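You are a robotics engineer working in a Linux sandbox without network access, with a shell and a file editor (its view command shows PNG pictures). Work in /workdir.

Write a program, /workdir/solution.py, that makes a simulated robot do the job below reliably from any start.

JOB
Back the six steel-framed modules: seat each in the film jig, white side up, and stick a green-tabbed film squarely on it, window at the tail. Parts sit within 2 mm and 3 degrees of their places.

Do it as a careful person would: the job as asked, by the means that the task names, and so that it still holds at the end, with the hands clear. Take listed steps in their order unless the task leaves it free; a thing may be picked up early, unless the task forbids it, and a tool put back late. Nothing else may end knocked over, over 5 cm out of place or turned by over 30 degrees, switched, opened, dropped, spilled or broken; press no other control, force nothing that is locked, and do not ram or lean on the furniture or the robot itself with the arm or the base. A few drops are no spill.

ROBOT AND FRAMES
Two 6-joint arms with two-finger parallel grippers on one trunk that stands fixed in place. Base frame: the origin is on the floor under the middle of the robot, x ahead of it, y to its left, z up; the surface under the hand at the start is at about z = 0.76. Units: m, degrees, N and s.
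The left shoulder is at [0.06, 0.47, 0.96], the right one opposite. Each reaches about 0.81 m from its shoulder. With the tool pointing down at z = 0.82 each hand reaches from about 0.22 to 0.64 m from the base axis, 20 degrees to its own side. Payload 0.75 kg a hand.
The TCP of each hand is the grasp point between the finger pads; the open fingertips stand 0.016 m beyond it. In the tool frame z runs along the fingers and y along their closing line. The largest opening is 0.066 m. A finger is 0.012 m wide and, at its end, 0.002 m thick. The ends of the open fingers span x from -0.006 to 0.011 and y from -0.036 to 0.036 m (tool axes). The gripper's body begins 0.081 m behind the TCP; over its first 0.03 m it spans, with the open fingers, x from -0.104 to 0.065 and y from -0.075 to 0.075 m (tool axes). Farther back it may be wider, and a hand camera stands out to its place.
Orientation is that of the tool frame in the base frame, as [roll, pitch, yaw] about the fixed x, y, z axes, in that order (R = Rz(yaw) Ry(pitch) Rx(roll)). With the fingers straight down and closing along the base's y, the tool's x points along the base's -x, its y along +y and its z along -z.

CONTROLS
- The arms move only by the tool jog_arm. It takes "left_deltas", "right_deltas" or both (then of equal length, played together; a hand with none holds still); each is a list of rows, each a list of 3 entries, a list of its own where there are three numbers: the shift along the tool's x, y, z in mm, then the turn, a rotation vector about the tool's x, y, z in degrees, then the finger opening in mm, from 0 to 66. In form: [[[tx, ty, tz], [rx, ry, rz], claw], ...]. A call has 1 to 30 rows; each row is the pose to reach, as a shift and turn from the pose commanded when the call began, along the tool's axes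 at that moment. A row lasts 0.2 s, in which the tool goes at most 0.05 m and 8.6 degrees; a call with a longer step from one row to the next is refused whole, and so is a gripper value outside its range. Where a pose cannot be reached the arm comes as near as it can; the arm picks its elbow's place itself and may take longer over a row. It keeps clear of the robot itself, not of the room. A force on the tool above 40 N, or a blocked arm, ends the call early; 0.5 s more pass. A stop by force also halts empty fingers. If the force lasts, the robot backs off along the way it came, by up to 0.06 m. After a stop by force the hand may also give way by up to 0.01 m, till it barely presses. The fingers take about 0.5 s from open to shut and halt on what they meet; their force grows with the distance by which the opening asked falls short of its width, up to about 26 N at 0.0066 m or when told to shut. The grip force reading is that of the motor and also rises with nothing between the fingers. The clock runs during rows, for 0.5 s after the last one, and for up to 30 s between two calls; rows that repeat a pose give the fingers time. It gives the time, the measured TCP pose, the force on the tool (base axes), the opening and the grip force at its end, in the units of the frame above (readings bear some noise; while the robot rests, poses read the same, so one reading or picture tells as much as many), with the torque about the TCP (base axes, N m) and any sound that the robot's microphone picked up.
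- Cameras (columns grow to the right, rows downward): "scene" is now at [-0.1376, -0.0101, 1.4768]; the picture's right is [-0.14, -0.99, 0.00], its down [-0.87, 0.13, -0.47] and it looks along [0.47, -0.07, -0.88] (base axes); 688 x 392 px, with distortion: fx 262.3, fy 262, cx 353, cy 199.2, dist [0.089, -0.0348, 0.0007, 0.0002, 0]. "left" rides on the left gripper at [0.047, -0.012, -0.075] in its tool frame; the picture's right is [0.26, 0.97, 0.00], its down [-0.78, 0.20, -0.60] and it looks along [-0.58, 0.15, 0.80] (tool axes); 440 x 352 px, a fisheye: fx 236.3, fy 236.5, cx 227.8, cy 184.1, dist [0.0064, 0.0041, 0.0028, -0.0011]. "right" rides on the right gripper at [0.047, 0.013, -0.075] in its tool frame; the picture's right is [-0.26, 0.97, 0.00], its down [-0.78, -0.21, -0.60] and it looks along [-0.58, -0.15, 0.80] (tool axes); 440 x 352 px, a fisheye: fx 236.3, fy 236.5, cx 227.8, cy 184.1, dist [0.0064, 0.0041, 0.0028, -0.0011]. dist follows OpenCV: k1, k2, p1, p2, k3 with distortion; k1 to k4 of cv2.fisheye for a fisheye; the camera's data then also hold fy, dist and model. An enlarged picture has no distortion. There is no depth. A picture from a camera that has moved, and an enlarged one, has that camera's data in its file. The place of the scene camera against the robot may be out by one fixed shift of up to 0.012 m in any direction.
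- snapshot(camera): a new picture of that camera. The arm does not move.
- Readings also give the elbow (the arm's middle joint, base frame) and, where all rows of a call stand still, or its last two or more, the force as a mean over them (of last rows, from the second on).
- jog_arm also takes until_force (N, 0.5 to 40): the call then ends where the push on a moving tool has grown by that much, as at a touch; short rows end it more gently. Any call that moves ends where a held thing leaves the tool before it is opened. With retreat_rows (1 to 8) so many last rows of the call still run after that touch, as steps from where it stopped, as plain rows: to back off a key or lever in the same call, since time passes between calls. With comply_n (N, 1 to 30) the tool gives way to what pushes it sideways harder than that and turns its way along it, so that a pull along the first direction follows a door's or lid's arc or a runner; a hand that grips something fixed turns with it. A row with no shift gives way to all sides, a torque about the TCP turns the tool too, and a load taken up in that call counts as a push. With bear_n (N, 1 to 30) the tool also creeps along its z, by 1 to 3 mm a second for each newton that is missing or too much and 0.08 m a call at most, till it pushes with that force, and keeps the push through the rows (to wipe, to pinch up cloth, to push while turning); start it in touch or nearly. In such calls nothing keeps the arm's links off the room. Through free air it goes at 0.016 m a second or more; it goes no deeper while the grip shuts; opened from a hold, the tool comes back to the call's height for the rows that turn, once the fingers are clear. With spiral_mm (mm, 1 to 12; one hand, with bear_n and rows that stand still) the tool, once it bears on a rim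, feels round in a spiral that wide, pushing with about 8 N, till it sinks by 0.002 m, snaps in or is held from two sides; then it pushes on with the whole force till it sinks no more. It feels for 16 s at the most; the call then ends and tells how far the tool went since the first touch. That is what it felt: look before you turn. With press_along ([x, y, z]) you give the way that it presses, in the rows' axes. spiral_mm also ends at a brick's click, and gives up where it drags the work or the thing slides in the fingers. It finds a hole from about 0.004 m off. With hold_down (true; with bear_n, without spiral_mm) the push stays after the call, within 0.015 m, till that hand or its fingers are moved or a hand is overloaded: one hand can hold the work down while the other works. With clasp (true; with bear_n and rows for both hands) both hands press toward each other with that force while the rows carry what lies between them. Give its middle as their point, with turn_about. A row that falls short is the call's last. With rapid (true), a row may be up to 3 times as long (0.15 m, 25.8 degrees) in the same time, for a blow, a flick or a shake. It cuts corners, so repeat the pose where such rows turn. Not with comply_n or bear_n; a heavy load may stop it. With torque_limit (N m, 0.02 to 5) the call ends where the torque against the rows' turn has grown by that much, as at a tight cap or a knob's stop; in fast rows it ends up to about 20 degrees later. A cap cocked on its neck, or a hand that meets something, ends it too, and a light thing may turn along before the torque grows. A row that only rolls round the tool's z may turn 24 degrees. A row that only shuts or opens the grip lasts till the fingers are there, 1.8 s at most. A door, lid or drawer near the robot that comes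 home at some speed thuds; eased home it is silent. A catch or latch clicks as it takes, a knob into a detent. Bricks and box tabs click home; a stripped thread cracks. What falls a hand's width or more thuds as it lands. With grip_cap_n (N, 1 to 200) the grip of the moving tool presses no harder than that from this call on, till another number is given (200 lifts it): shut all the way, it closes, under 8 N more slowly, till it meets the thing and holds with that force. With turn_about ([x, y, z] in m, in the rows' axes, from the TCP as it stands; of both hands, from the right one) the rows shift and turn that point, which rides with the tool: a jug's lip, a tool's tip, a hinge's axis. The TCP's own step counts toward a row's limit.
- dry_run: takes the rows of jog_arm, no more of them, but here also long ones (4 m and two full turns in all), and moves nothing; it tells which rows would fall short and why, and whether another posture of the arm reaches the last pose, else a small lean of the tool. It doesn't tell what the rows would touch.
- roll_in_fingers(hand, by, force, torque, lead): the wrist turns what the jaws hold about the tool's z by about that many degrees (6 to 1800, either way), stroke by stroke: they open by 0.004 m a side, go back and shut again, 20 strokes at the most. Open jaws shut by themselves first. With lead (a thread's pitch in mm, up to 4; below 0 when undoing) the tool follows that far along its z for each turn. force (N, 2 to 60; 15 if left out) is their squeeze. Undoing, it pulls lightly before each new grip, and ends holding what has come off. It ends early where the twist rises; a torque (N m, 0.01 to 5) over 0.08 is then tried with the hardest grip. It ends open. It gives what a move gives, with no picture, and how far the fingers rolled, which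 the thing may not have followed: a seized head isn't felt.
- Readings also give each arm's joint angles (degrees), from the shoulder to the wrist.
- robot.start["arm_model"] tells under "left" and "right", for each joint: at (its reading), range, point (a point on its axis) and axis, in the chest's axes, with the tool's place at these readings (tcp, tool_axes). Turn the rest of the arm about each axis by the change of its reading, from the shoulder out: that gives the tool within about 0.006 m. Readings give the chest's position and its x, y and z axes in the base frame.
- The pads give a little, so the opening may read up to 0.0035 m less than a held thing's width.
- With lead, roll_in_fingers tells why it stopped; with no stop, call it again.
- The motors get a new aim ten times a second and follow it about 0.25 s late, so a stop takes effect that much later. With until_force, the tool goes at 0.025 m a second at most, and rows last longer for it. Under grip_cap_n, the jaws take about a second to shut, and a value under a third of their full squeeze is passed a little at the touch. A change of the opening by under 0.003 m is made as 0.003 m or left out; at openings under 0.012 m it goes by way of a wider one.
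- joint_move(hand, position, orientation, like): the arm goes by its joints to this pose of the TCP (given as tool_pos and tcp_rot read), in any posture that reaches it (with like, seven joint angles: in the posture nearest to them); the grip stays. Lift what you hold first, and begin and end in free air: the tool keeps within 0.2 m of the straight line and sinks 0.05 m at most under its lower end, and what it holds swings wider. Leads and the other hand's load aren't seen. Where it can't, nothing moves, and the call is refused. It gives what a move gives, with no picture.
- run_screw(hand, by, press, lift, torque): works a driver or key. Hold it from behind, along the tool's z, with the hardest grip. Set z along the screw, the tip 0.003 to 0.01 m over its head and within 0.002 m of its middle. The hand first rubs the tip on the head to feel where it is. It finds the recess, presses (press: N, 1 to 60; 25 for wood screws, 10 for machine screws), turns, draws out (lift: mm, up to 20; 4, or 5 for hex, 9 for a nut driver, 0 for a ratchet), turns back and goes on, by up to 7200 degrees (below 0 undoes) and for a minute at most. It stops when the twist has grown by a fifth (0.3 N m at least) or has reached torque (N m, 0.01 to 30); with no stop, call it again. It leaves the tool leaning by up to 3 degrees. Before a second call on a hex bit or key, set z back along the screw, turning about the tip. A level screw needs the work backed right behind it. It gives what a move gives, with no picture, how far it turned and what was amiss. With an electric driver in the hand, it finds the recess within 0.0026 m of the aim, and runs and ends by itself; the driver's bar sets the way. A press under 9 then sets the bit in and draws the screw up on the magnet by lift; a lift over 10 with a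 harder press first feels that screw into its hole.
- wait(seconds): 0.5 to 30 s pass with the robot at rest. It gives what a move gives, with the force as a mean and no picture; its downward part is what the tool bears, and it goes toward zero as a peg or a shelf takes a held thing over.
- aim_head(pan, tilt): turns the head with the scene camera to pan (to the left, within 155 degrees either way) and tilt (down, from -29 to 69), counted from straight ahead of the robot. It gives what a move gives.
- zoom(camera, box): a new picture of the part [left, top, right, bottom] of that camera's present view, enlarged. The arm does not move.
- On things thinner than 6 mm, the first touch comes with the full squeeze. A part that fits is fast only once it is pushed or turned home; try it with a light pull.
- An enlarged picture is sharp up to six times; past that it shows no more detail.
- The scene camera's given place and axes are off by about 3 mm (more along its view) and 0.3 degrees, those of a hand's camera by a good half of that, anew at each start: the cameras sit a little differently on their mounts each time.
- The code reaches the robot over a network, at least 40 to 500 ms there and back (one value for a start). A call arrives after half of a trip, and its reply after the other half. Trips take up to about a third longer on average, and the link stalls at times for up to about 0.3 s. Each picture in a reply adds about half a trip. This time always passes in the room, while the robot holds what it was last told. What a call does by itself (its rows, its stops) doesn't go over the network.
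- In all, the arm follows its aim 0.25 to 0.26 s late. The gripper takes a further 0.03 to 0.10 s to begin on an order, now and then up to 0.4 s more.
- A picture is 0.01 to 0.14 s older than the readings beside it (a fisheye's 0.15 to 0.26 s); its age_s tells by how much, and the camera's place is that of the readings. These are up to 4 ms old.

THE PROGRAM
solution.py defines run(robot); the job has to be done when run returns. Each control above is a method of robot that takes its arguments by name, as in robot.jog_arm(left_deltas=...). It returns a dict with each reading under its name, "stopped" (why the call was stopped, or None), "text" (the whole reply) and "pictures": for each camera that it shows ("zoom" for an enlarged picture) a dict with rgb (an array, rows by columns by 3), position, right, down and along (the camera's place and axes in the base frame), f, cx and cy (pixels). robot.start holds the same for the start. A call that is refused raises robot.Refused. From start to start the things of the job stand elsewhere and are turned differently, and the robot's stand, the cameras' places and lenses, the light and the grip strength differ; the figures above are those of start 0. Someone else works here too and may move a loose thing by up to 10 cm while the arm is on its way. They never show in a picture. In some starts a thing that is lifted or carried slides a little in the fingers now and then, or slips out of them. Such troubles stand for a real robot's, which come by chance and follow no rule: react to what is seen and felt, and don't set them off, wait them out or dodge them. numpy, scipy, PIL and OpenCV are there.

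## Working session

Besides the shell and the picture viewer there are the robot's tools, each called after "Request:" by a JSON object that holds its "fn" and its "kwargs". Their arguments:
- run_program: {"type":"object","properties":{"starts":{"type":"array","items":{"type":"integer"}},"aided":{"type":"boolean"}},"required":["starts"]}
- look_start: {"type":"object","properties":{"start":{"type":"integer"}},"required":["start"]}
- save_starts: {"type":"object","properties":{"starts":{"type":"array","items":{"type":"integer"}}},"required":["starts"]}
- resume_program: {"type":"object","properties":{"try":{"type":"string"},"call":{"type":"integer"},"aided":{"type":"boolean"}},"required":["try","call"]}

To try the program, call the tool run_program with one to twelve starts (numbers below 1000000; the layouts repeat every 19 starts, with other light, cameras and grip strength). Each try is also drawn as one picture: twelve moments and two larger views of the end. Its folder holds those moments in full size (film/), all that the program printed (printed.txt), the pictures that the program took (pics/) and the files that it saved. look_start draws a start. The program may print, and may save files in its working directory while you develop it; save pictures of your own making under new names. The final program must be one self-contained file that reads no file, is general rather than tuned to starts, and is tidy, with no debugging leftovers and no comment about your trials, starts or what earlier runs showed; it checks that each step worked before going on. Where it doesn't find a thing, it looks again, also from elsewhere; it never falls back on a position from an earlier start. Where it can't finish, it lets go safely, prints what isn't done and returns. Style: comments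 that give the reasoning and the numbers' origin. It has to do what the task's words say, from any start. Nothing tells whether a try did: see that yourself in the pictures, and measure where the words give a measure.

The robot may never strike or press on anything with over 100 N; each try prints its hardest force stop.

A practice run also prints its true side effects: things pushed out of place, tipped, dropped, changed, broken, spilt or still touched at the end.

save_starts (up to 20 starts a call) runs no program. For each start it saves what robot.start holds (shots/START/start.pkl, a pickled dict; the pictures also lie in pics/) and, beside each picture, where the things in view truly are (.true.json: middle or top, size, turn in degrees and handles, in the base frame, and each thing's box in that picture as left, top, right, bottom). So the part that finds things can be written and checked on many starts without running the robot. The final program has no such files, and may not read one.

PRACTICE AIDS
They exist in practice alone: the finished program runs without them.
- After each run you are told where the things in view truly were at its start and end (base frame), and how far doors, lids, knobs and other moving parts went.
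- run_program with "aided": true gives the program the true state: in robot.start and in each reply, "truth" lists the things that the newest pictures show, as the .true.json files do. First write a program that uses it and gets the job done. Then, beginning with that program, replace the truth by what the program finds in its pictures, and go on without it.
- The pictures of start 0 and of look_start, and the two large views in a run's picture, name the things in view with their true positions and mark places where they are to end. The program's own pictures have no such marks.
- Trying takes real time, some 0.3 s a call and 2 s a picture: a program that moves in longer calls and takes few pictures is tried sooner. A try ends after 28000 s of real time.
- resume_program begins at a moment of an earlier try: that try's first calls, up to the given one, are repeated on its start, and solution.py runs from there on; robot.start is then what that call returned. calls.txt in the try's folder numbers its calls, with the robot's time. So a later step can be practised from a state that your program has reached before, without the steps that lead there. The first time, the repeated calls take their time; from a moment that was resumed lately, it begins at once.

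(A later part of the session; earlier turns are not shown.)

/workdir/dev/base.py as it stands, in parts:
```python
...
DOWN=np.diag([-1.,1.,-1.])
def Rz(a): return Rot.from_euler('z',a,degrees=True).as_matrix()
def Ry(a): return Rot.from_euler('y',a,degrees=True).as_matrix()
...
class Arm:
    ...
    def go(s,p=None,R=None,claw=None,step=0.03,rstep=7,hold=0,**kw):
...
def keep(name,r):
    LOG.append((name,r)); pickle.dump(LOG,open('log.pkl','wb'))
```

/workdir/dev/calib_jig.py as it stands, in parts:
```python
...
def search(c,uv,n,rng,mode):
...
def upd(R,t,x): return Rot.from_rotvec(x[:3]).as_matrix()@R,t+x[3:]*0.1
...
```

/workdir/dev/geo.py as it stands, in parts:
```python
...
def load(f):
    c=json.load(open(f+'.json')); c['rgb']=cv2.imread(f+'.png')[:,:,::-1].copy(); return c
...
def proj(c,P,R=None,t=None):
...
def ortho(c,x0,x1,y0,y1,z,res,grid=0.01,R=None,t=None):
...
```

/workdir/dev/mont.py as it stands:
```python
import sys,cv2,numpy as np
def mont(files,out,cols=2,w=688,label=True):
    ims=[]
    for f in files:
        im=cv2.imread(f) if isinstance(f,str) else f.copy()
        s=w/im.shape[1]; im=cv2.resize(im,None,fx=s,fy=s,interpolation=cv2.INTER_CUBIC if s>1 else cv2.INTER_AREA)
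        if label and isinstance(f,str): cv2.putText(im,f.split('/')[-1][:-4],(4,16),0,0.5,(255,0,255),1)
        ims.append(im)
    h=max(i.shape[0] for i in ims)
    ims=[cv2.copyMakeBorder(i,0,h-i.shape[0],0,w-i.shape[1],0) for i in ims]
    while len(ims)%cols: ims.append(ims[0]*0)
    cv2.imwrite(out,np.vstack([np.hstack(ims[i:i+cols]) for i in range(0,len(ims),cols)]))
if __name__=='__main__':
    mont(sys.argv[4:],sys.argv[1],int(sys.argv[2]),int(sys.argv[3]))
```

```bash
cd /workdir; cat > dev/kin.py <<'EOF'
import numpy as np
from scipy.spatial.transform import Rotation as Rot
def rv(v): return Rot.from_rotvec(v).as_matrix()
class Kin:
    def __init__(s,start,h):
        m=start['arm_model'][h]; k=[0,1,3,4,5,6]
        C=np.array(start['chest axes']).T; c=np.array(start['chest position'])
        s.q0=np.radians(np.array(m['at'])[k]); s.pt=np.array(m['point'])[k]@C.T+c
        a=np.array(m['axis'])[k]@C.T; s.ax=a/np.linalg.norm(a,axis=1)[:,None]
        s.p0=C@m['tcp']+c; u,_,v=np.linalg.svd(C@np.array(m['tool_axes']).T); s.R0=u@v
        s.lim=np.radians(np.array(m['range'])[k])
    def fk(s,q):
        R=np.eye(3); t=np.zeros(3); A=[];P=[]
        for a,p,d in zip(s.ax,s.pt,q-s.q0):
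            A.append(R@a); P.append(R@p+t); M=rv(a*d); t=t+R@(p-M@p); R=R@M
        p=R@s.p0+t; A=np.array(A);P=np.array(P)
        return p,R@s.R0,np.vstack([np.cross(A,p-P).T,A.T]),P
    def ik(s,p,R,q):
        q=q.copy()
        for _ in range(30):
            pp,RR,J,_=s.fk(q); e=np.r_[p-pp,Rot.from_matrix(R@RR.T).as_rotvec()]
            q+=np.linalg.solve(J.T@J+1e-7*np.eye(6),J.T@e)
            if abs(e).max()<1e-7: break
        return q
EOF
python3 - <<'EOF'
import pickle,numpy as np,sys
sys.path.insert(0,'dev'); from kin import *
np.set_printoptions(linewidth=250,precision=2,suppress=True)
D=pickle.load(open('runs/005_start0/D.pkl','rb')); st=pickle.load(open('shots/0/start.pkl','rb'))
K=Kin(st,'right')
for seg in (D[:108],D[108:]):
  Qc=[];Qm=[];Qr=[]
  for h,tag,p,R,r in seg:
    q=np.radians(np.array(r['right_joint angles'])[[0,1,3,4,5,6]]); Qr.append(q)
    Qc.append(K.ik(p,R,q)); Qm.append(K.ik(np.array(r['right_tool_pos']),Rot.from_euler('xyz',r['right_tcp_rot'],degrees=True).as_matrix(),q))
  Qc,Qm,Qr=map(np.degrees,(Qc,Qm,Qr)); print('ik-read',(Qm-Qr).mean(0),(Qm-Qr).std(0))
  for j in range(6):
    sl=slice(3,60) if j<3 else slice(3,60,2)
    print('j',j,'c',' '.join('%4.0f'%(v*100) for v in (Qc[sl,j]-Qc[0,j])))
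    print('    m',' '.join('%4.0f'%(v*100) for v in (Qm[sl,j]-Qc[0,j])))
    print('   range of m-c',(Qm-Qc)[:,j].min().round(2),(Qm-Qc)[:,j].max().round(2))
EOF
```

```text
ik-read [ 0.02  0.04 -0.01 -0.02 -0.02  0.03] [0.03 0.04 0.05 0.05 0.05 0.07]
j 0 c    0   -9  -19  -28  -38  -47  -56  -66  -56  -47  -38  -28  -19   -9    0   10   19   29   38   48   58   67   58   48   38   29   19   10    0    9   17   26   34   43   51   59   51   43   34   26   17    9   -0   -9  -17  -26  -35  -43  -52  -61  -52  -43  -35  -26  -17   -9    0
    m   -1    2    1  -15  -23  -38  -43  -50  -51  -52  -52  -47  -44  -27  -21  -18   -8   -1    9   19   28   48   48   48   49   47   45   18   14   12   12   15   15   25   22   23   28   33   33   33   31   21   19    9    0   -5   -9  -21  -33  -40  -39  -40  -37  -41  -40  -32  -20
   range of m-c -0.36 0.26
j 1 c   -0   11   22   33   44   55   66   77   66   55   44   33   22   11   -0  -11  -22  -33  -44  -54  -65  -76  -65  -54  -44  -33  -22  -11   -0   12   24   36   49   61   73   86   73   61   49   36   24   12   -0  -12  -24  -36  -48  -60  -72  -84  -72  -60  -48  -36  -24  -12   -0
    m   34   38   37   54   62   78   96   94   95   97   95   98   97   99  101   98   95   97   97   94   84   82   80   80   79   79   75   87   80   83   84   78   79   90   89  101  103  105  105  106  105  107  107  105   98  104  104   98   96   82   80   79   75   70   75   73   71
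   range of m-c 0.15 1.69
j 2 c    0  -19  -38  -57  -76  -95 -115 -134 -115  -95  -76  -57  -38  -19    0   19   38   56   75   94  112  131  112   94   75   56   38   19    0  -21  -42  -63  -84 -106 -127 -148 -127 -106  -84  -63  -42  -21    0   21   42   62   83  104  124  145  124  104   83   62   42   21    0
    m   24   22   29   23   22   10  -19  -35  -37  -39  -34  -36  -31  -22   10   23   59   68   94  108  135  131  135  135  132  127  133  105  110   67   57   36   32   -3  -23  -38  -39  -44  -44  -43  -34  -32   -3   27   40   68   73  115  118  157  159  156  157  162  128  128   94
   range of m-c -0.11 1.16
j 3 c   -0   -0   -0   -0   -0   -0   -0   -0    0    0    0    0    0    0   -0    0    0    0    0    0    0    0   -0   -0   -0   -0   -0   -0   -0
    m   11    3   12    4    4    4    4    6    7    9   10   10   10   10    8   15    6   14    5    5   14   14   15   16   16   16    8   16    7
   range of m-c -0.2 0.25
j 4 c   -0   16   32   49   49   32   16   -0  -16  -32  -47  -47  -32  -16   -0   18   36   54   54   36   18   -0  -18  -35  -52  -52  -35  -18   -0
    m   -8  -10   -6    8   26   24   19    2  -27  -35  -64  -60  -56  -52  -49  -22  -12   25   20   24   20    1  -18  -28  -52  -62  -63  -41  -38
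   range of m-c -0.5 0.33
j 5 c    0  -19  -38  -56  -56  -38  -19    0   19   38   57   57   38   19    0   17   34   51   51   34   17   -0  -17  -35  -52  -52  -35  -17    0
    m  -27  -21  -50  -65  -73  -74  -56  -45  -22  -17   12   22   23   18  -11  -17   -8    5   15   20    4   -8  -28  -38  -62  -69  -62  -59  -34
   range of m-c -0.58 0.6
ik-read [ 0.01  0.04 -0.03  0.01 -0.01 -0.  ] [0.03 0.04 0.06 0.05 0.06 0.06]
j 0 c    0   -7  -15  -22  -29  -36  -43  -50  -43  -36  -29  -22  -15   -7    0    7   15   22   29   37   44   51   44   37   29   22   15    7   -0    8   17   25   33   41   50   58   50   41   33   25   17    8    0   -8  -17  -25  -34  -42  -50  -59  -50  -42  -34  -25  -17   -8    0
    m   13   -1   -6  -10  -19  -23  -33  -38  -42  -42  -43  -41  -40  -22  -16   -9    5   12   12   29   31   33   35   37   37   34   33   31   23   19   19   15   20   24   33   40   51   50   49   45   37   28    9   10   -6   -9  -16  -27  -39  -40  -41  -41  -40  -37  -36  -24  -17
   range of m-c -0.25 0.24
j 1 c    0   15   30   44   59   74   90  105   90   74   59   44   30   15    0  -15  -29  -44  -58  -73  -87 -101  -87  -73  -58  -44  -29  -15   -0   13   26   39   52   65   78   91   78   65   52   39   26   13    0  -13  -26  -38  -51  -63  -76  -88  -76  -63  -51  -38  -26  -13    0
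    m   67   68   77   94  112  127  140  155  159  161  159  157  158  155  156  153  149  148  144  139  135   97   96   90   90   90   81   86   86   88   93   92   88  101  110  129  130  135  134  133  138  133  134  135  131  136  128  122  123  116  110  106  112  107  102  106  108
   range of m-c 0.22 2.22
j 2 c   -0  -28  -56  -84 -112 -141 -169 -198 -169 -141 -112  -84  -56  -28   -0   28   55   83  110  137  164  191  164  137  110   83   55   28    0  -24  -49  -73  -98 -123 -148 -173 -148 -123  -98  -73  -49  -24   -0   24   48   72   96  120  143  167  143  120   96   72   48   24   -0
    m   42   40   20    2  -48  -62  -90 -126 -129 -132 -126 -122  -77  -38   -9   15   31   88  112  146  151  209  209  215  209  196  165  149  108   91   54   15    5  -29  -44  -78  -82  -93  -90  -78  -69  -34  -12    5    8   43   91  113  159  172  184  185  172  160  161  132   97
   range of m-c -0.4 1.24
j 3 c   -0   -7  -15  -22  -22  -15   -7   -0    7   14   22   22   14    7    0  -14  -29  -43  -43  -29  -14   -0   14   29   43   43   29   14   -0
    m  -27  -24  -17  -25  -17  -16  -19  -16  -30  -24  -13   -2  -11   -3   -5  -24  -37  -51  -64  -63  -50  -27  -25  -10   23   27   21   12   -2
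   range of m-c -0.5 0.18
j 4 c    0   29   59   89   89   59   29    0  -29  -58  -87  -87  -58  -29   -0   12   25   38   38   25   12    0  -12  -24  -35  -35  -24  -12    0
    m   22   47   85   96  117  116   81   30    0  -38  -68  -82  -87  -60  -29   -8    7   25   33   41   47   27   27   -3  -19  -33  -29  -36  -15
   range of m-c -0.55 0.59
j 5 c    0    2    4    7    7    4    2    0   -2   -4   -5   -5   -4   -2   -0   32   65   97   97   65   32    0  -32  -65  -97  -97  -65  -32    0
    m    6    1   -3   13   -1   -4    1   -6   11    2   -8  -10   -0   -7  -13   13   51   82  112   85   40   -2  -14  -53 -109 -109  -74  -58  -19
   range of m-c -0.53 0.36
```

```bash
cd /workdir; cat > dev/calib_part.py <<'EOF'
import sys,pickle; sys.path.insert(0,'dev')
from geo import *
from calib_jig import search,upd,Rot,least_squares,gaussian_filter
def film(p):
    g=type('o',(),p); L,W=g.L,g.W
    seg=[]
    def poly(pts,z=0,closed=True,skip=()):
        for i in range(len(pts)-(0 if closed else 1)):
            if i not in skip: seg.append([(*pts[i],z),(*pts[(i+1)%len(pts)],z)])
    poly([(-L,W),(g.n0,W),(g.n0,g.ny),(g.n1,g.ny),(g.n1,W),(L,W),(L,g.w0),(g.wx,g.w0),(g.wx,g.w1),(g.hx,g.w1),(g.hx,g.hy),(g.L2,g.hy),(g.L2,-W),(-L,-W)])
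    poly([(g.s0,g.s2),(g.s1,g.s2),(g.s1,g.s3),(g.s0,g.s3)])
    poly([(g.t0,g.ty0),(g.t1,g.ty0),(g.t1,g.ty1),(g.t0,g.ty1)],closed=False)
    x=g.tx; x2=g.tx2
    seg+=[[(x,g.ty0,0),(x2,g.ty0,g.th-2)],[(x2,g.ty0+2,g.th),(x2,g.ty1-2,g.th)],[(x,g.ty1,0),(x2,g.ty1,g.th-2)]]
    return np.array(seg,float)/1000
pf=dict(L=36.5,W=27,n0=-12.7,n1=4,ny=23.8,w0=3.1,w1=-23.9,wx=7.5,hx=31.5,hy=-22.8,L2=35.7,s0=-20.4,s1=-9.4,s2=2.6,s3=-8.4,t0=-35,t1=-24.7,ty0=-10,ty1=10,tx=-35,tx2=-35,th=18.5)
def module(p):
    g=type('o',(),p); L,W=g.L,g.W
    seg=[]
    def poly(pts,z=0,closed=True,skip=()):
        for i in range(len(pts)-(0 if closed else 1)):
            if i not in skip: seg.append([(*pts[i],z),(*pts[(i+1)%len(pts)],z)])
    poly([(-L,W),(L,W),(L,-W),(-L,-W)])
    poly([(-g.sl,g.s0),(g.sl,g.s0),(g.sl,g.s1),(-g.sl,g.s1)],skip=(1,3))
    poly([(g.b0,-W-2),(g.b0,g.by),(g.b1,g.by),(g.b1,-W-2)],z=g.bz,closed=False)
    poly([(g.f0,g.fy0),(g.f0,g.fy1),(g.f1,g.fy1)],z=g.fz,closed=False)
    poly([(g.f1,g.fy2),(L+2,g.fy2)],z=g.fz,closed=False)
    return np.array(seg,float)/1000
pm=dict(L=37,W=27.4,sl=36,s0=25.8,s1=22.8,b0=-36.5,b1=-22.6,by=-40,bz=-2.8,f0=41.5,fy0=9,fy1=-11,f1=48.5,fy2=-21,fz=-1.5)
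def prep(f):
    c=load('runs/'+f); c['G']=[gaussian_filter(c['rgb'][...,k]/255.,0.7) for k in range(3)]; c['D']=np.zeros(c['rgb'].shape[:2]); return c
def run(model,p,views,fixed,out):
    names=[k for k in p if k not in fixed]
    for it,(rng,free) in enumerate([(8,0),(5,0),(4,0),(4,1),(3,1),(2,1),(2,1)]):
        obs=[]
        for c,R,t in views:
            S=model(p); o=[]
            for k,(a,b) in enumerate(S):
                n=int(np.linalg.norm(b-a)/0.0007); m=min(0.3,0.0012/np.linalg.norm(b-a))
                o+=[(k,w) for w in np.linspace(m,1-m,n)]
            o=np.array(o); A,B=S[o[:,0].astype(int),0],S[o[:,0].astype(int),1]; P=A+(B-A)*o[:,1:]
            uv=proj(c,P,R,t); tg=proj(c,P+(B-A)*1e-3,R,t)-uv; tg/=np.linalg.norm(tg,axis=1)[:,None]; n=np.stack([tg[:,1],-tg[:,0]],1)
            d,ok=search(c,uv,n,rng,'G'); obs.append((o[ok],(uv+n*d[:,None])[ok],n[ok]))
        def res(x):
            S=model({**p,**dict(zip(names,x[:len(names)]*100))} if free else p); r=[]
            for k,((c,R,t),(o,q,n)) in enumerate(zip(views,obs)):
                A,B=S[o[:,0].astype(int),0],S[o[:,0].astype(int),1]
                r.append(((proj(c,A+(B-A)*o[:,1:],*upd(R,t,x[len(names)+6*k:][:6]))-q)*n).sum(1))
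            return np.concatenate(r)
        s=least_squares(res,np.r_[[p[k]/100 for k in names],np.zeros(6*len(views))],loss='cauchy',f_scale=0.5,max_nfev=25)
        if free: p={**p,**dict(zip(names,s.x[:len(names)]*100))}
        for k,v in enumerate(views): v[1],v[2]=upd(v[1],v[2],s.x[len(names)+6*k:][:6])
    print(np.median(abs(s.fun)),{k:round(float(v),2) for k,v in p.items()})
    ims=[]
    for c,R,t in views:
        im=cv2.resize(c['rgb'][:,:,::-1],None,fx=3,fy=3,interpolation=cv2.INTER_CUBIC); U=proj(c,model(p),R,t)*3+1
        for a,b in U:
            for w in np.linspace(0,1,12): cv2.circle(im,tuple(np.round(a+(b-a)*w).astype(int)),1,(255,0,255),-1)
        lo=np.maximum(U.min((0,1)).astype(int)-30,0); hi=U.max((0,1)).astype(int)+30; ims.append(im[lo[1]:hi[1],lo[0]:hi[0]])
    from mont import mont; mont(ims,out,len(ims),450)
def pnp(c,P,uv):
    K=np.array([[c['f'],0,c['cx']],[0,c['f'],c['cy']],[0,0,1]]); ok,r,t=cv2.solvePnP(np.array(P,float)/1000,np.array(uv,float),K,None,flags=cv2.SOLVEPNP_IPPE)
    R=cv2.Rodrigues(r)[0].T; return [c,R,-R@t.ravel()]
if __name__=='__main__':
    C=[(-36.5,27,0),(36.5,27,0),(35.7,-27,0),(-36.5,-27,0)]
    V=[pnp(prep('004_start0/pics/%03d_zoom'%i),C,np.array(uv)-[440*k,880]) for k,(i,uv) in enumerate([(42,[(235,991),(260,1143),(158,1162),(70,1032)]),(45,[(715,1154),(564,1180),(515,1063),(695,1021)]),(47,[(1142,1109),(981,1138),(887,1015),(1119,959)])])]
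    V.append(pnp(prep('003_start0/pics/019_zoom'),C,(np.array([(1528,114),(1561,374),(1412,400),(1331,166)])-[1200,0])*440/600))
    run(film,pf,V,['L'],'v/a.png')
    C=[(-37,27.4,0),(37,27.4,0),(37,-27.4,0),(-37,-27.4,0)]
    V=[pnp(prep('003_start0/pics/011_zoom'),C,np.array([(462,171),(364,405),(216,362),(276,97)])*440/600),pnp(prep('003_start0/pics/014_zoom'),C,(np.array([(984,356),(938,545),(796,512),(843,316)])-[600,0])*440/600)]
    V.append(pnp(prep('003_start0/pics/005_zoom'),C,np.array([(371,429),(378,303),(488,290),(487,415)])*688/900))
    run(module,pm,V,['L'],'v/b.png')
    # scale from the scene camera, posed on the jig
    pj,vs=pickle.load(open('dev/jig.pkl','rb')); R,t=vs[-1]; t=t+[0.41,-0.05,0.780]
    cv2.imwrite('v/c.png',np.hstack([ortho(load('runs/003_start0/pics/005_zoom'),0.29,0.41,0.19,0.29,0.780,0.00015,R=R,t=t)[:799],ortho(load('runs/003_start0/pics/007_zoom'),0.32,0.44,-0.37,-0.27,0.7745,0.00015,R=R,t=t)[:799]]))
EOF
python3 dev/calib_part.py; python3 dev/mont.py v/d.png 1 1600 v/a.png v/b.png
```

```text
0.5678787388804665 {'L': 36.5, 'W': 26.86, 'n0': -12.96, 'n1': 3.84, 'ny': 23.4, 'w0': 3.06, 'w1': -23.81, 'wx': 7.3, 'hx': 31.5, 'hy': -22.72, 'L2': 35.32, 's0': -20.68, 's1': -9.53, 's2': 2.59, 's3': -8.46, 't0': 95.19, 't1': -24.97, 'ty0': -9.07, 'ty1': 10.44, 'tx': -35.31, 'tx2': -36.29, 'th': 21.02}
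0.20892487023919154 {'L': 37.0, 'W': 27.3, 'sl': -3.8, 's0': 27.33, 's1': 22.93, 'b0': -36.54, 'b1': -22.69, 'by': -40.23, 'bz': -2.48, 'f0': 44.03, 'fy0': -39.28, 'fy1': -9.06, 'f1': 1709.55, 'fy2': -19.85, 'fz': -6.9}
```

View /workdir/v/d.png

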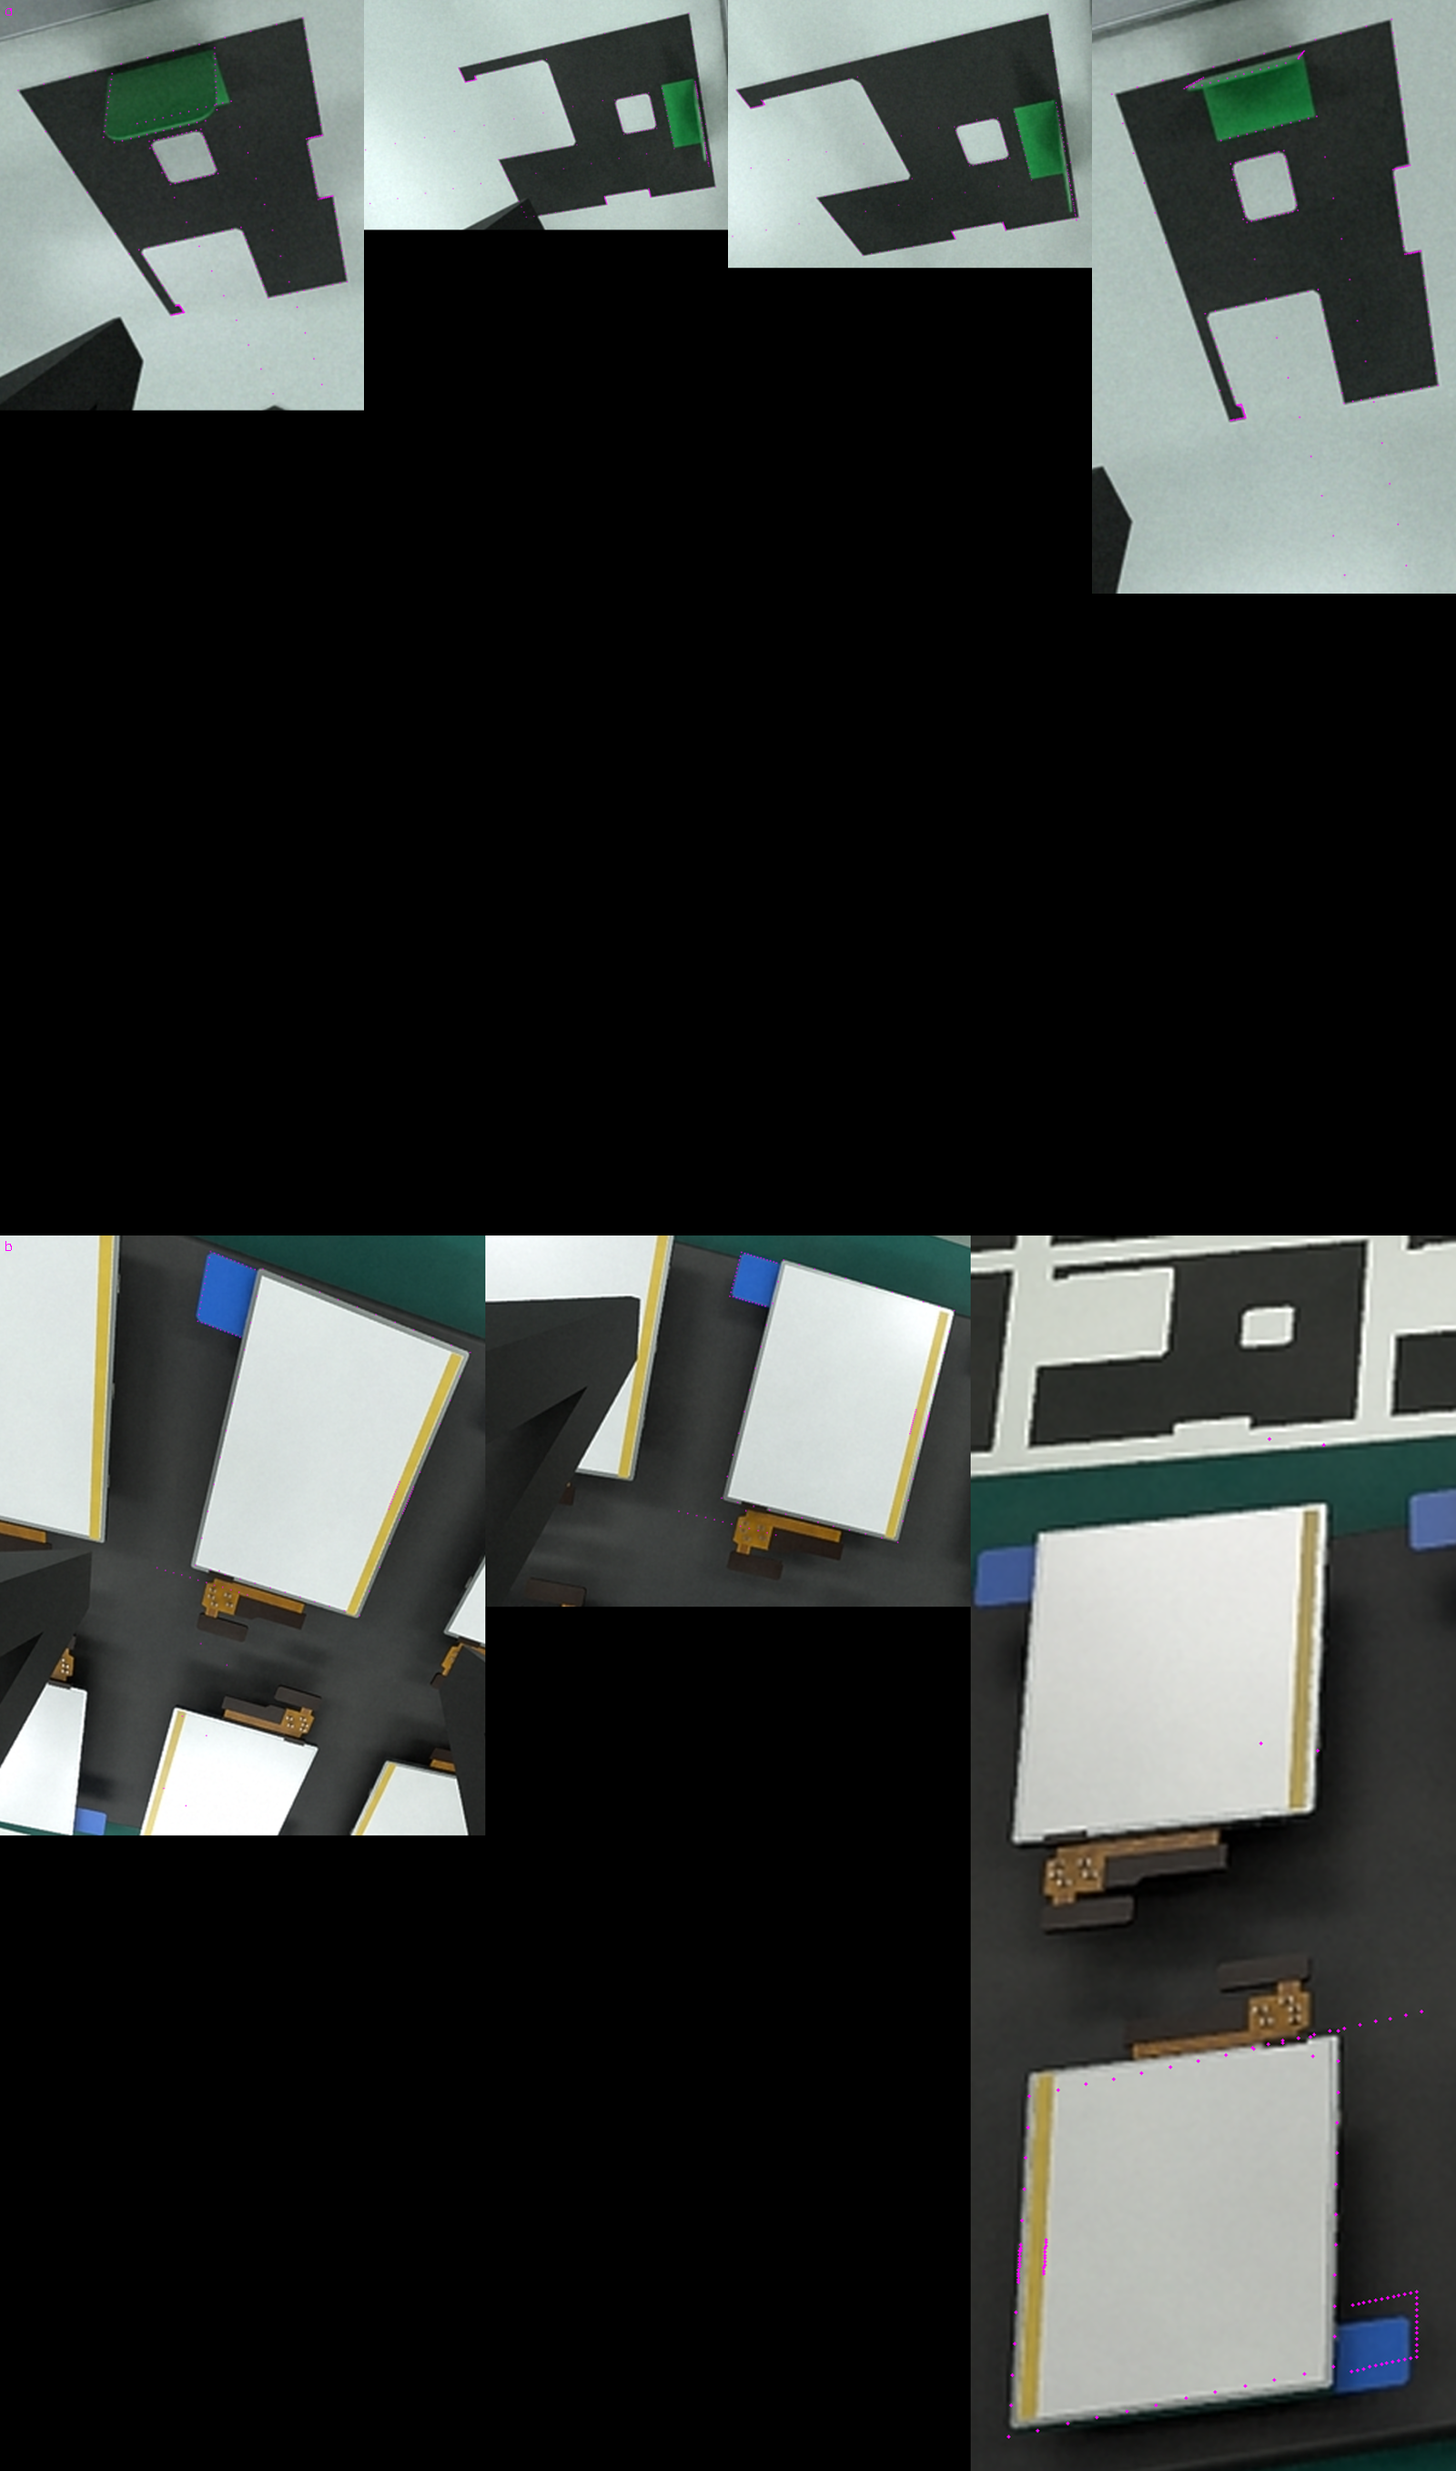

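```bash
cd /workdir; python3 - <<'EOF'
import sys; sys.path.insert(0,'dev')
from calib_part import *
C=[(-36.5,27,0),(36.5,27,0),(35.7,-27,0),(-36.5,-27,0)]
V=[pnp(prep('004_start0/pics/%03d_zoom'%i),C,np.array(uv)-[440*k,880]) for k,(i,uv) in enumerate([(42,[(235,991),(260,1143),(158,1162),(70,1032)]),(45,[(715,1154),(564,1180),(515,1063),(695,1021)]),(47,[(1142,1109),(981,1138),(887,1015),(1119,959)])])]
V.append(pnp(prep('003_start0/pics/019_zoom'),C,(np.array([(1528,114),(1561,374),(1412,400),(1331,166)])-[1200,0])*440/600))
run(film,pf,V,['L','t0'],'v/a.png')
c,R,t=V[3]; a=ortho(c,-0.045,0.06,-0.035,0.035,0,0.00015,0.005,R,t)
C=[(-37,27.4,0),(37,27.4,0),(37,-27.4,0),(-37,-27.4,0)]
V=[pnp(prep('003_start0/pics/011_zoom'),C,np.array([(462,171),(364,405),(216,362),(276,97)])*440/600),pnp(prep('003_start0/pics/014_zoom'),C,(np.array([(984,356),(938,545),(796,512),(843,316)])-[600,0])*440/600)]
run(module,pm,V,['L','sl','f0','fy0','fy1','f1','fy2','fz','s0'],'v/b.png')
c,R,t=V[0]; b=ortho(c,-0.045,0.06,-0.045,0.035,0,0.00015,0.005,R,t); print(t)
cv2.imwrite('v/d.png',np.hstack([a,b]))
pj,vs=pickle.load(open('dev/jig.pkl','rb')); R,t=vs[-1]; t=t+[0.41,-0.05,0.780]
c=load('runs/003_start0/pics/007_zoom'); im=ortho(c,0.32,0.44,-0.37,-0.27,0.7745,0.0001,0,R,t).min(-1).astype(float)
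def ed(v,x0):
    g=abs(np.gradient(gaussian_filter(v,2))); from scipy.signal import find_peaks
    return [round(x0-0.1*i,2) for i in find_peaks(g,g.max()*0.4)[0]]
print('film x',ed(im[:,330:380].mean(1),440),'y',ed(im[600:650].mean(0),-270))
c=load('runs/003_start0/pics/005_zoom'); im=ortho(c,0.29,0.41,0.19,0.29,0.780,0.0001,0,R,t).max(-1).astype(float)
print('mod x',ed(im[:,320:380].mean(1),410),'y',ed(im[600:650].mean(0),290))
EOF
```

```text
0.08378944180123879 {'L': 36.5, 'W': 27.07, 'n0': -12.76, 'n1': 4.11, 'ny': 23.59, 'w0': 3.02, 'w1': -23.97, 'wx': 7.44, 'hx': 31.43, 'hy': -22.85, 'L2': 35.18, 's0': -20.53, 's1': -9.35, 's2': 2.55, 's3': -8.61, 't0': -35.0, 't1': -24.84, 'ty0': -9.99, 'ty1': 10.19, 'tx': -35.15, 'tx2': -35.88, 'th': 20.89}
0.19309847702992416 {'L': 37.0, 'W': 27.19, 'sl': 36.0, 's0': 25.8, 's1': 22.75, 'b0': -36.57, 'b1': -22.72, 'by': -40.73, 'bz': -2.55, 'f0': 41.5, 'fy0': 9.0, 'fy1': -11.0, 'f1': 48.5, 'fy2': -21.0, 'fz': -1.5}
[-0.02540935 -0.01521867  0.16960252]
film x [np.float64(408.1), np.float64(335.2)] y [np.float64(-294.3), np.float64(-348.3)]
mod x [np.float64(375.5), np.float64(372.1), np.float64(299.7), np.float64(298.2)] y [np.float64(274.0), np.float64(219.1), np.float64(191.1)]
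```

View /workdir/v/d.png

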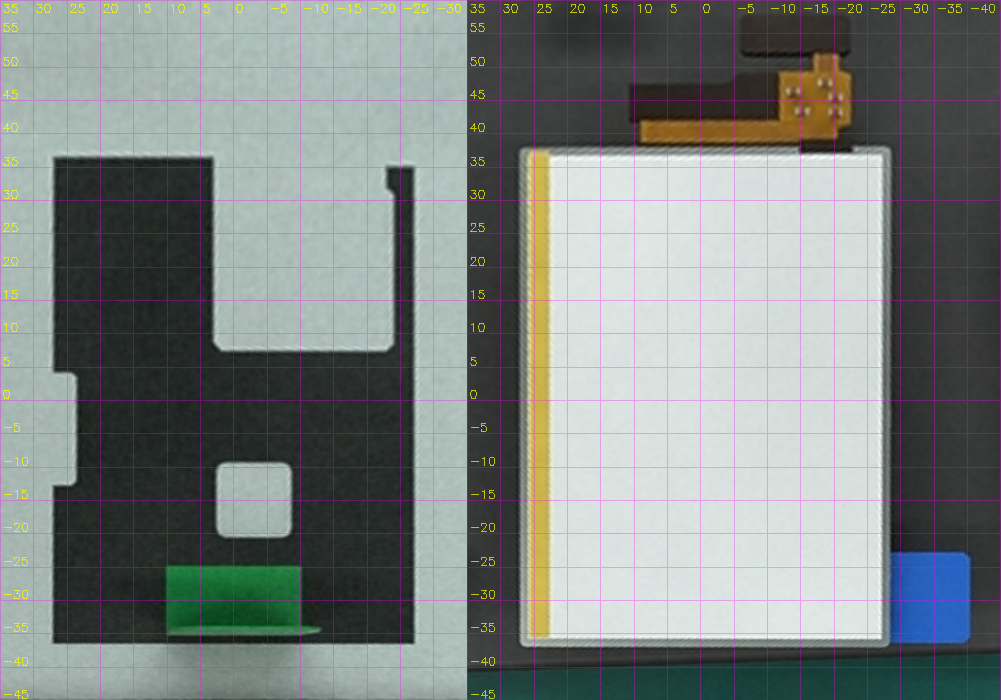

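```bash
cd /workdir; cat dev/base.py > solution.py; cat >> solution.py <<'EOF'
def run(robot):
    L=Arm(robot,'left'); R=Arm(robot,'right')
    def shot(h,box=None):
        r=robot.zoom(camera=h,box=box) if box else robot.snapshot(camera=h); keep(h,r)
    R.go([0.30,-0.10,0.97],DOWN)
    L.go([0.30,0.20,1.02],Rz(-90)@Ry(-70)@DOWN)
    R.go(claw=0,hold=3)
    shot('left',[140,30,320,210])
    R.go(R=Rz(-90)@DOWN)
    shot('left',[140,30,320,210])
    R.go(claw=55,hold=3)
    shot('left',[140,30,320,210])
    R.go(R=DOWN)
    L.go([0.33,0.42,1.02],DOWN)
    R.go([0.37,-0.32,0.86],DOWN)
    for w in [66,55,30,12,0]:
        R.go(claw=w,hold=3); shot('right',[100,10,340,250])
    R.go([0.25,-0.5,1.05],DOWN)
    L.go([0.25,0.5,1.05],DOWN)
    r=robot.aim_head(pan=0,tilt=45); print(r['text'][-300:],r['pictures'].keys())
    shot('scene'); shot('scene',[150,80,400,230])
EOF
```

```text
(no output)
```

Request:
{"fn": "run_program", "kwargs": {"starts": [0], "aided": true}}

```text
start 0: the program ran to its end; ended at 41 s after 26 calls; force stops 0; side effects: none; picture: runs/006_start0/film.png
truly, at the start (base frame, m): steel-framed module middle [0.344, 0.325, 0.779], turned -1.0 degrees; green-tabbed film middle [0.361, -0.214, 0.783], turned -136.0 degrees; steel-framed module middle [0.347, 0.241, 0.779], turned 0.0 degrees; green-tabbed film middle [0.374, -0.322, 0.784], turned 0.0 degrees; steel-framed module middle [0.351, 0.158, 0.779], turned 5.0 degrees; green-tabbed film middle [0.318, -0.408, 0.784], turned -146.0 degrees; steel-framed module middle [0.45, 0.342, 0.779], turned -177.0 degrees; green-tabbed film middle [0.462, -0.259, 0.784], turned 0.0 degrees; steel-framed module middle [0.453, 0.258, 0.779], turned 179.0 degrees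; green-tabbed film middle [0.519, -0.352, 0.784], turned 118.0 degrees; steel-framed module middle [0.457, 0.174, 0.779], turned -178.0 degrees; green-tabbed film middle [0.463, -0.463, 0.777], turned -65.0 degrees; module holder middle [0.4, 0.25, 0.768], turned -88.0 degrees; gel pick-up stick middle [0.582, 0.105, 0.822], turned 90.0 degrees; tweezer leaf middle [0.582, -0.028, 0.767], turned to 5.0 degrees (shut 5.0, open 0.0); plastic tweezers middle [0.582, -0.022, 0.762], turned 90.0 degrees
truly, at the end (base frame, m): steel-framed module middle [0.344, 0.325, 0.779], turned -1.0 degrees; green-tabbed film middle [0.361, -0.214, 0.783], turned -136.0 degrees; steel-framed module middle [0.347, 0.241, 0.779], turned 0.0 degrees; green-tabbed film middle [0.374, -0.322, 0.784], turned 0.0 degrees; steel-framed module middle [0.351, 0.158, 0.779], turned 5.0 degrees; green-tabbed film middle [0.318, -0.408, 0.784], turned -146.0 degrees; steel-framed module middle [0.45, 0.342, 0.779], turned -177.0 degrees; green-tabbed film middle [0.462, -0.259, 0.784], turned 0.0 degrees; steel-framed module middle [0.453, 0.258, 0.779], turned 179.0 degrees; green-tabbed film middle [0.519, -0.352, 0.784], turned 118.0 degrees; steel-framed module middle [0.457, 0.174, 0.779], turned -178.0 degrees; green-tabbed film middle [0.463, -0.463, 0.777], turned -65.0 degrees; spent liner middle [0.45, 0.541, 0.761], its own corners [[0.526, 0.424, 0.762], [0.542, 0.645, 0.763], [0.374, 0.657, 0.76], [0.358, 0.436, 0.765]], 100% lying open; spent liner middle [0.459, 0.529, 0.761], its own corners [[0.458, 0.389, 0.763], [0.594, 0.565, 0.762], [0.461, 0.667, 0.77], [0.325, 0.492, 0.76]], 100% lying open; spent liner middle [0.475, 0.515, 0.76], its own corners [[0.514, 0.381, 0.76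], [0.593, 0.588, 0.761], [0.436, 0.649, 0.761], [0.357, 0.441, 0.76]], 100% lying open; module holder middle [0.4, 0.25, 0.768], turned -88.0 degrees
truly, parts that move: tweezer leaf turns from 5 (shut) to 0 (open) degrees: 5 at the start, 5 to 5 on the way, 5 at the end
-0.0993, 0.9736] r=[179.7, 0.4, 180.0] F=[0.7, 0.7, 1.5] w=0.0 g=18.6 j=[57.0, 17.2, 0.0, 83.5, -0.1, 78.9, 57.0] stop=None
go [ 0.3  -0.1   0.97] t=10.8 right p=[0.3, -0.0999, 0.9721] r=[179.8, -0.1, 90.1] F=[0.9, 0.9, 1.3] w=0.0 g=18.2 j=[57.0, 17.3, 0.0, 83.7, -0.1, 78.9, 146.9] stop=None
go [ 0.3  -0.1   0.97] t=13.0 right p=[0.3003, -0.0995, 0.9719] r=[179.8, -0.2, 90.1] F=[0.0, 0.7, 2.0] w=0.0547 g=0.0 j=[57.0, 17.3, 0.0, 83.7, -0.1, 78.7, 146.9] stop=None
go [ 0.3  -0.1   0.97] t=16.8 right p=[0.3001, -0.0996, 0.9717] r=[179.8, 0.2, 179.8] F=[0.7, 0.4, 3.0] w=0.0547 g=0.0 j=[57.0, 17.3, 0.0, 83.7, 0.0, 78.8, 57.2] stop=None
go [0.33 0.42 1.02] t=20.7 left p=[0.3266, 0.4184, 1.0176] r=[-179.1, -0.1, 179.5] F=[-6.3, 1.2, -4.9] w=0.066 g=0.0 j=[10.3, -15.8, 0.0, 115.0, 0.9, 80.9, 9.6] stop=None
go [ 0.37 -0.32  0.86] t=23.3 right p=[0.3717, -0.3175, 0.8631] r=[179.3, 0.3, 179.9] F=[2.6, 1.2, 2.2] w=0.0547 g=0.1 j=[25.8, 9.4, 0.0, 118.3, 0.7, 51.8, 25.4] stop=None
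go [ 0.37 -0.32  0.86] t=25.1 right p=[0.3717, -0.3183, 0.8627] r=[179.4, 0.3, -180.0] F=[1.6, 0.5, 3.7] w=0.0658 g=0.1 j=[25.8, 9.4, 0.0, 118.4, 0.5, 51.7, 25.4] stop=None
go [ 0.37 -0.32  0.86] t=27.3 right p=[0.3713, -0.3183, 0.8623] r=[179.4, 0.3, 179.9] F=[2.9, 1.0, 1.4] w=0.0547 g=0.1 j=[25.8, 9.4, 0.0, 118.5, 0.5, 51.7, 25.4] stop=None
go [ 0.37 -0.32  0.86] t=29.4 right p=[0.3707, -0.3183, 0.862] r=[179.4, 0.2, 179.9] F=[3.6, 1.3, 1.9] w=0.0298 g=0.0 j=[25.8, 9.4, 0.0, 118.5, 0.6, 51.7, 25.4] stop=None
go [ 0.37 -0.32  0.86] t=31.6 right p=[0.3704, -0.3183, 0.8618] r=[179.4, 0.1, 179.9] F=[0.6, 0.8, 1.7] w=0.0118 g=0.0 j=[25.8, 9.4, 0.0, 118.6, 0.7, 51.7, 25.4] stop=None
go [ 0.37 -0.32  0.86] t=33.8 right p=[0.3702, -0.3183, 0.8616] r=[179.4, 0.1, 180.0] F=[1.3, 0.8, 2.0] w=0.0 g=20.3 j=[25.8, 9.4, 0.0, 118.6, 0.7, 51.6, 25.3] stop=None
go [ 0.25 -0.5   1.05] t=37.0 right p=[0.2484, -0.4997, 1.0444] r=[178.9, -0.6, -180.0] F=[-0.5, -0.2, -5.0] w=0.0 g=20.1 j=[-10.0, -31.6, 0.0, 122.1, 1.0, 90.3, -10.0] stop=None
go [0.25 0.5  1.05] t=38.6 left p=[0.2522, 0.5, 1.0481] r=[-179.2, 0.3, 180.0] F=[5.3, 0.7, 3.4] w=0.066 g=0.1 j=[-9.8, -31.5, 0.0, 121.3, 0.9, 90.1, -9.8] stop=None
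1, -0.21, -0.04]
right_gripper_width: 0.0
right_grip_force: 20.9
right_joint angles: [-10.1, -31.7, 0.0, 121.9, 1.0, 90.5, -10.1]
right_elbow: [-0.045, -0.4512, 1.247]
chest position: [-0.0, -0.0001, 0.9602]
chest axes: [[1.0, 0.0, 0.0], [0.0, 1.0, 0.0], [0.0, 0.0, 1.0]]
head pan, tilt: [-0.1, 45.1] dict_keys([])
```

```bash
cd /workdir; python3 - <<'EOF'
import sys,pickle; sys.path.insert(0,'dev')
from geo import *
from scipy.spatial.transform import Rotation as Rot
L=pickle.load(open('runs/006_start0/log.pkl','rb'))
ims=[]
for k in (0,2):
    r=L[k][1]; c=r['pictures']['zoom']
    p=np.array(r['right_tool_pos']); M=Rot.from_euler('xyz',r['right_tcp_rot'],degrees=True).as_matrix()
    res=0.0004; a=np.arange(-0.14,0.14,res); z=np.arange(-0.21,0.07,res)
    P=p+a[None,:,None]*M[:,0 if k==0 else 1]+z[:,None,None]*M[:,2]
    uv=proj(c,P).astype(np.float32); im=cv2.remap(c['rgb'][:,:,::-1].copy(),uv[...,0],uv[...,1],cv2.INTER_CUBIC)
    im=(255*(im/255.)**0.6).astype(np.uint8); ov=im.copy()
    for v in range(-140,140,20):
        i=int((v/1000+0.14)/res); cv2.line(ov,(i,0),(i,999),(255,0,255),1); cv2.putText(im,str(v),(i+2,12),0,0.4,(0,0,255),1)
    for v in range(-200,70,20):
        i=int((v/1000+0.21)/res); cv2.line(ov,(0,i),(999,i),(255,0,255),1); cv2.putText(im,str(v),(2,i-2),0,0.4,(0,0,255),1)
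    ims.append(cv2.addWeighted(im,.7,ov,.3,0))
cv2.imwrite('v/a.png',np.hstack(ims))
from mont import mont
mont([L[k][1]['pictures']['zoom']['rgb'][:,:,::-1] for k in (3,4,5,7)],'v/b.png',4,400)
EOF
```

```text
Traceback (most recent call last):
  File "<stdin>", line 8, in <module>
KeyError: 'right_tool_pos'
```

View /workdir/v/a.png

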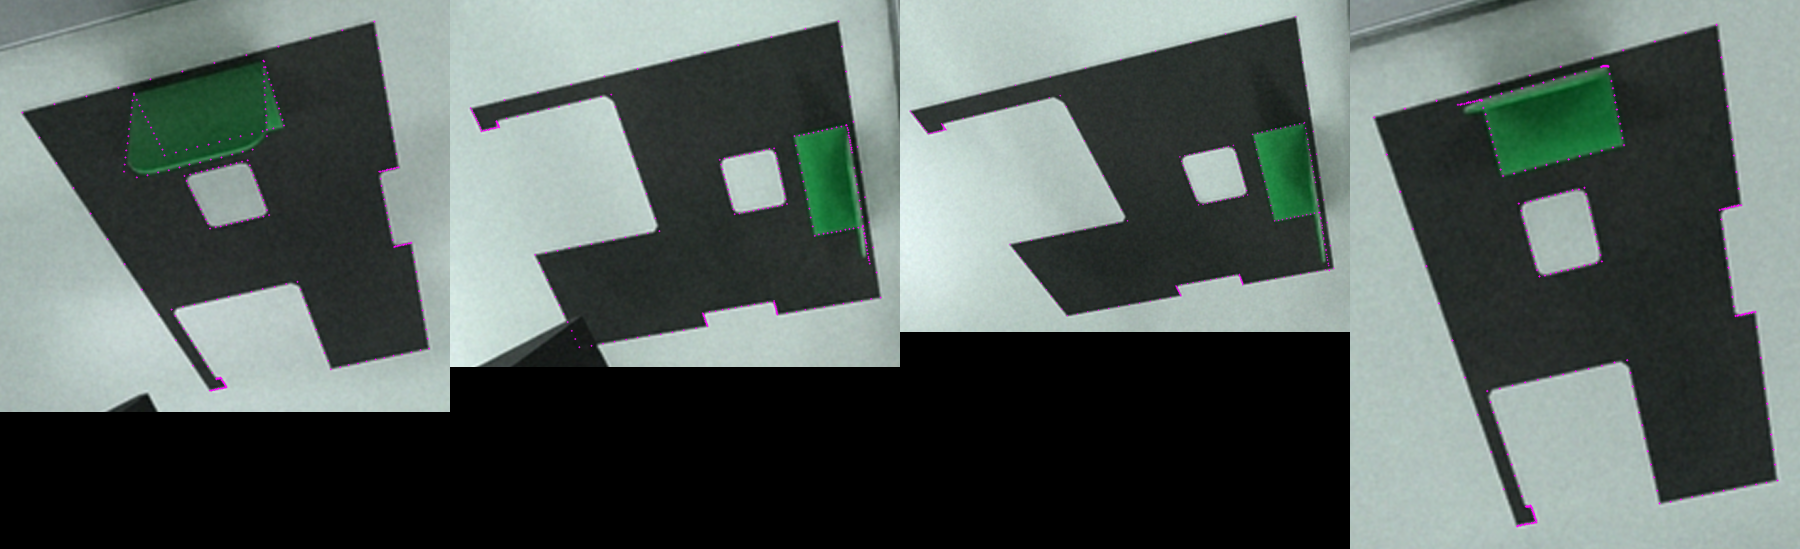

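View /workdir/v/b.png

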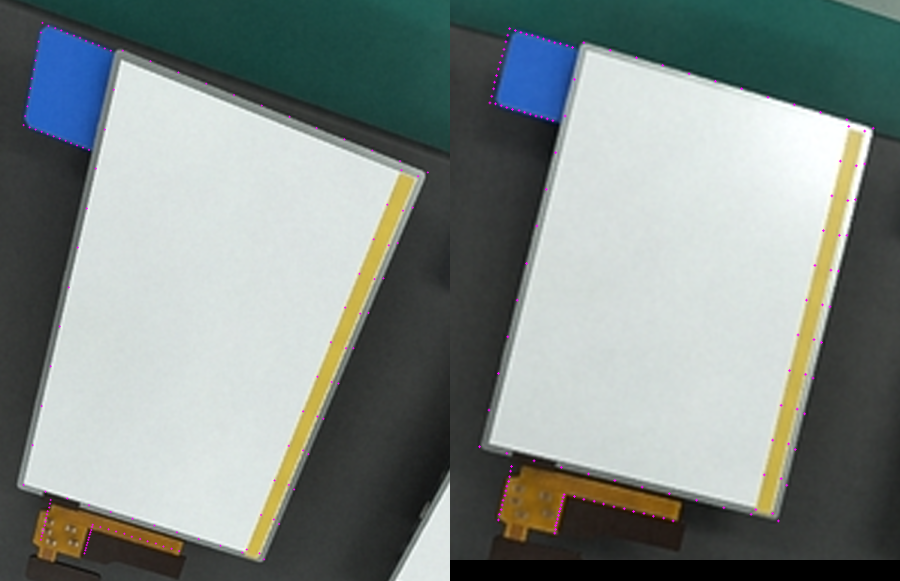

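```bash
cd /workdir; python3 - <<'EOF'
import sys,pickle; sys.path.insert(0,'dev')
from geo import *
from scipy.spatial.transform import Rotation as Rot
L=pickle.load(open('runs/006_start0/log.pkl','rb')); print(L[0][1].keys())
ims=[]
for k,p,e in ((0,[0.2997,-0.0993,0.9736],[179.7,0.4,180]),(2,[0.3003,-0.0995,0.9719],[179.8,-0.2,90.1])):
    r=L[k][1]; c=r['pictures']['zoom']
    p=np.array(p); M=Rot.from_euler('xyz',e,degrees=True).as_matrix()
    res=0.0004; a=np.arange(-0.14,0.14,res); z=np.arange(-0.21,0.07,res)
    P=p+a[None,:,None]*M[:,0 if k==0 else 1]+z[:,None,None]*M[:,2]
    uv=proj(c,P).astype(np.float32); im=cv2.remap(c['rgb'][:,:,::-1].copy(),uv[...,0],uv[...,1],cv2.INTER_CUBIC)
    im=(255*(im/255.)**0.6).astype(np.uint8); ov=im.copy()
    for v in range(-140,140,20):
        i=int((v/1000+0.14)/res); cv2.line(ov,(i,0),(i,999),(255,0,255),1); cv2.putText(im,str(v),(i+2,12),0,0.4,(0,0,255),1)
    for v in range(-200,70,20):
        i=int((v/1000+0.21)/res); cv2.line(ov,(0,i),(999,i),(255,0,255),1); cv2.putText(im,str(v),(2,i-2),0,0.4,(0,0,255),1)
    ims.append(cv2.addWeighted(im,.7,ov,.3,0))
cv2.imwrite('v/a.png',np.hstack(ims))
from mont import mont
mont([L[k][1]['pictures']['zoom']['rgb'][:,:,::-1] for k in (3,4,5,7)],'v/b.png',4,400)
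EOF
```

```text
dict_keys(['stopped', 'text', '1.98 times; it has an f, cx and cy of its own', 'truth', 'pictures'])
```

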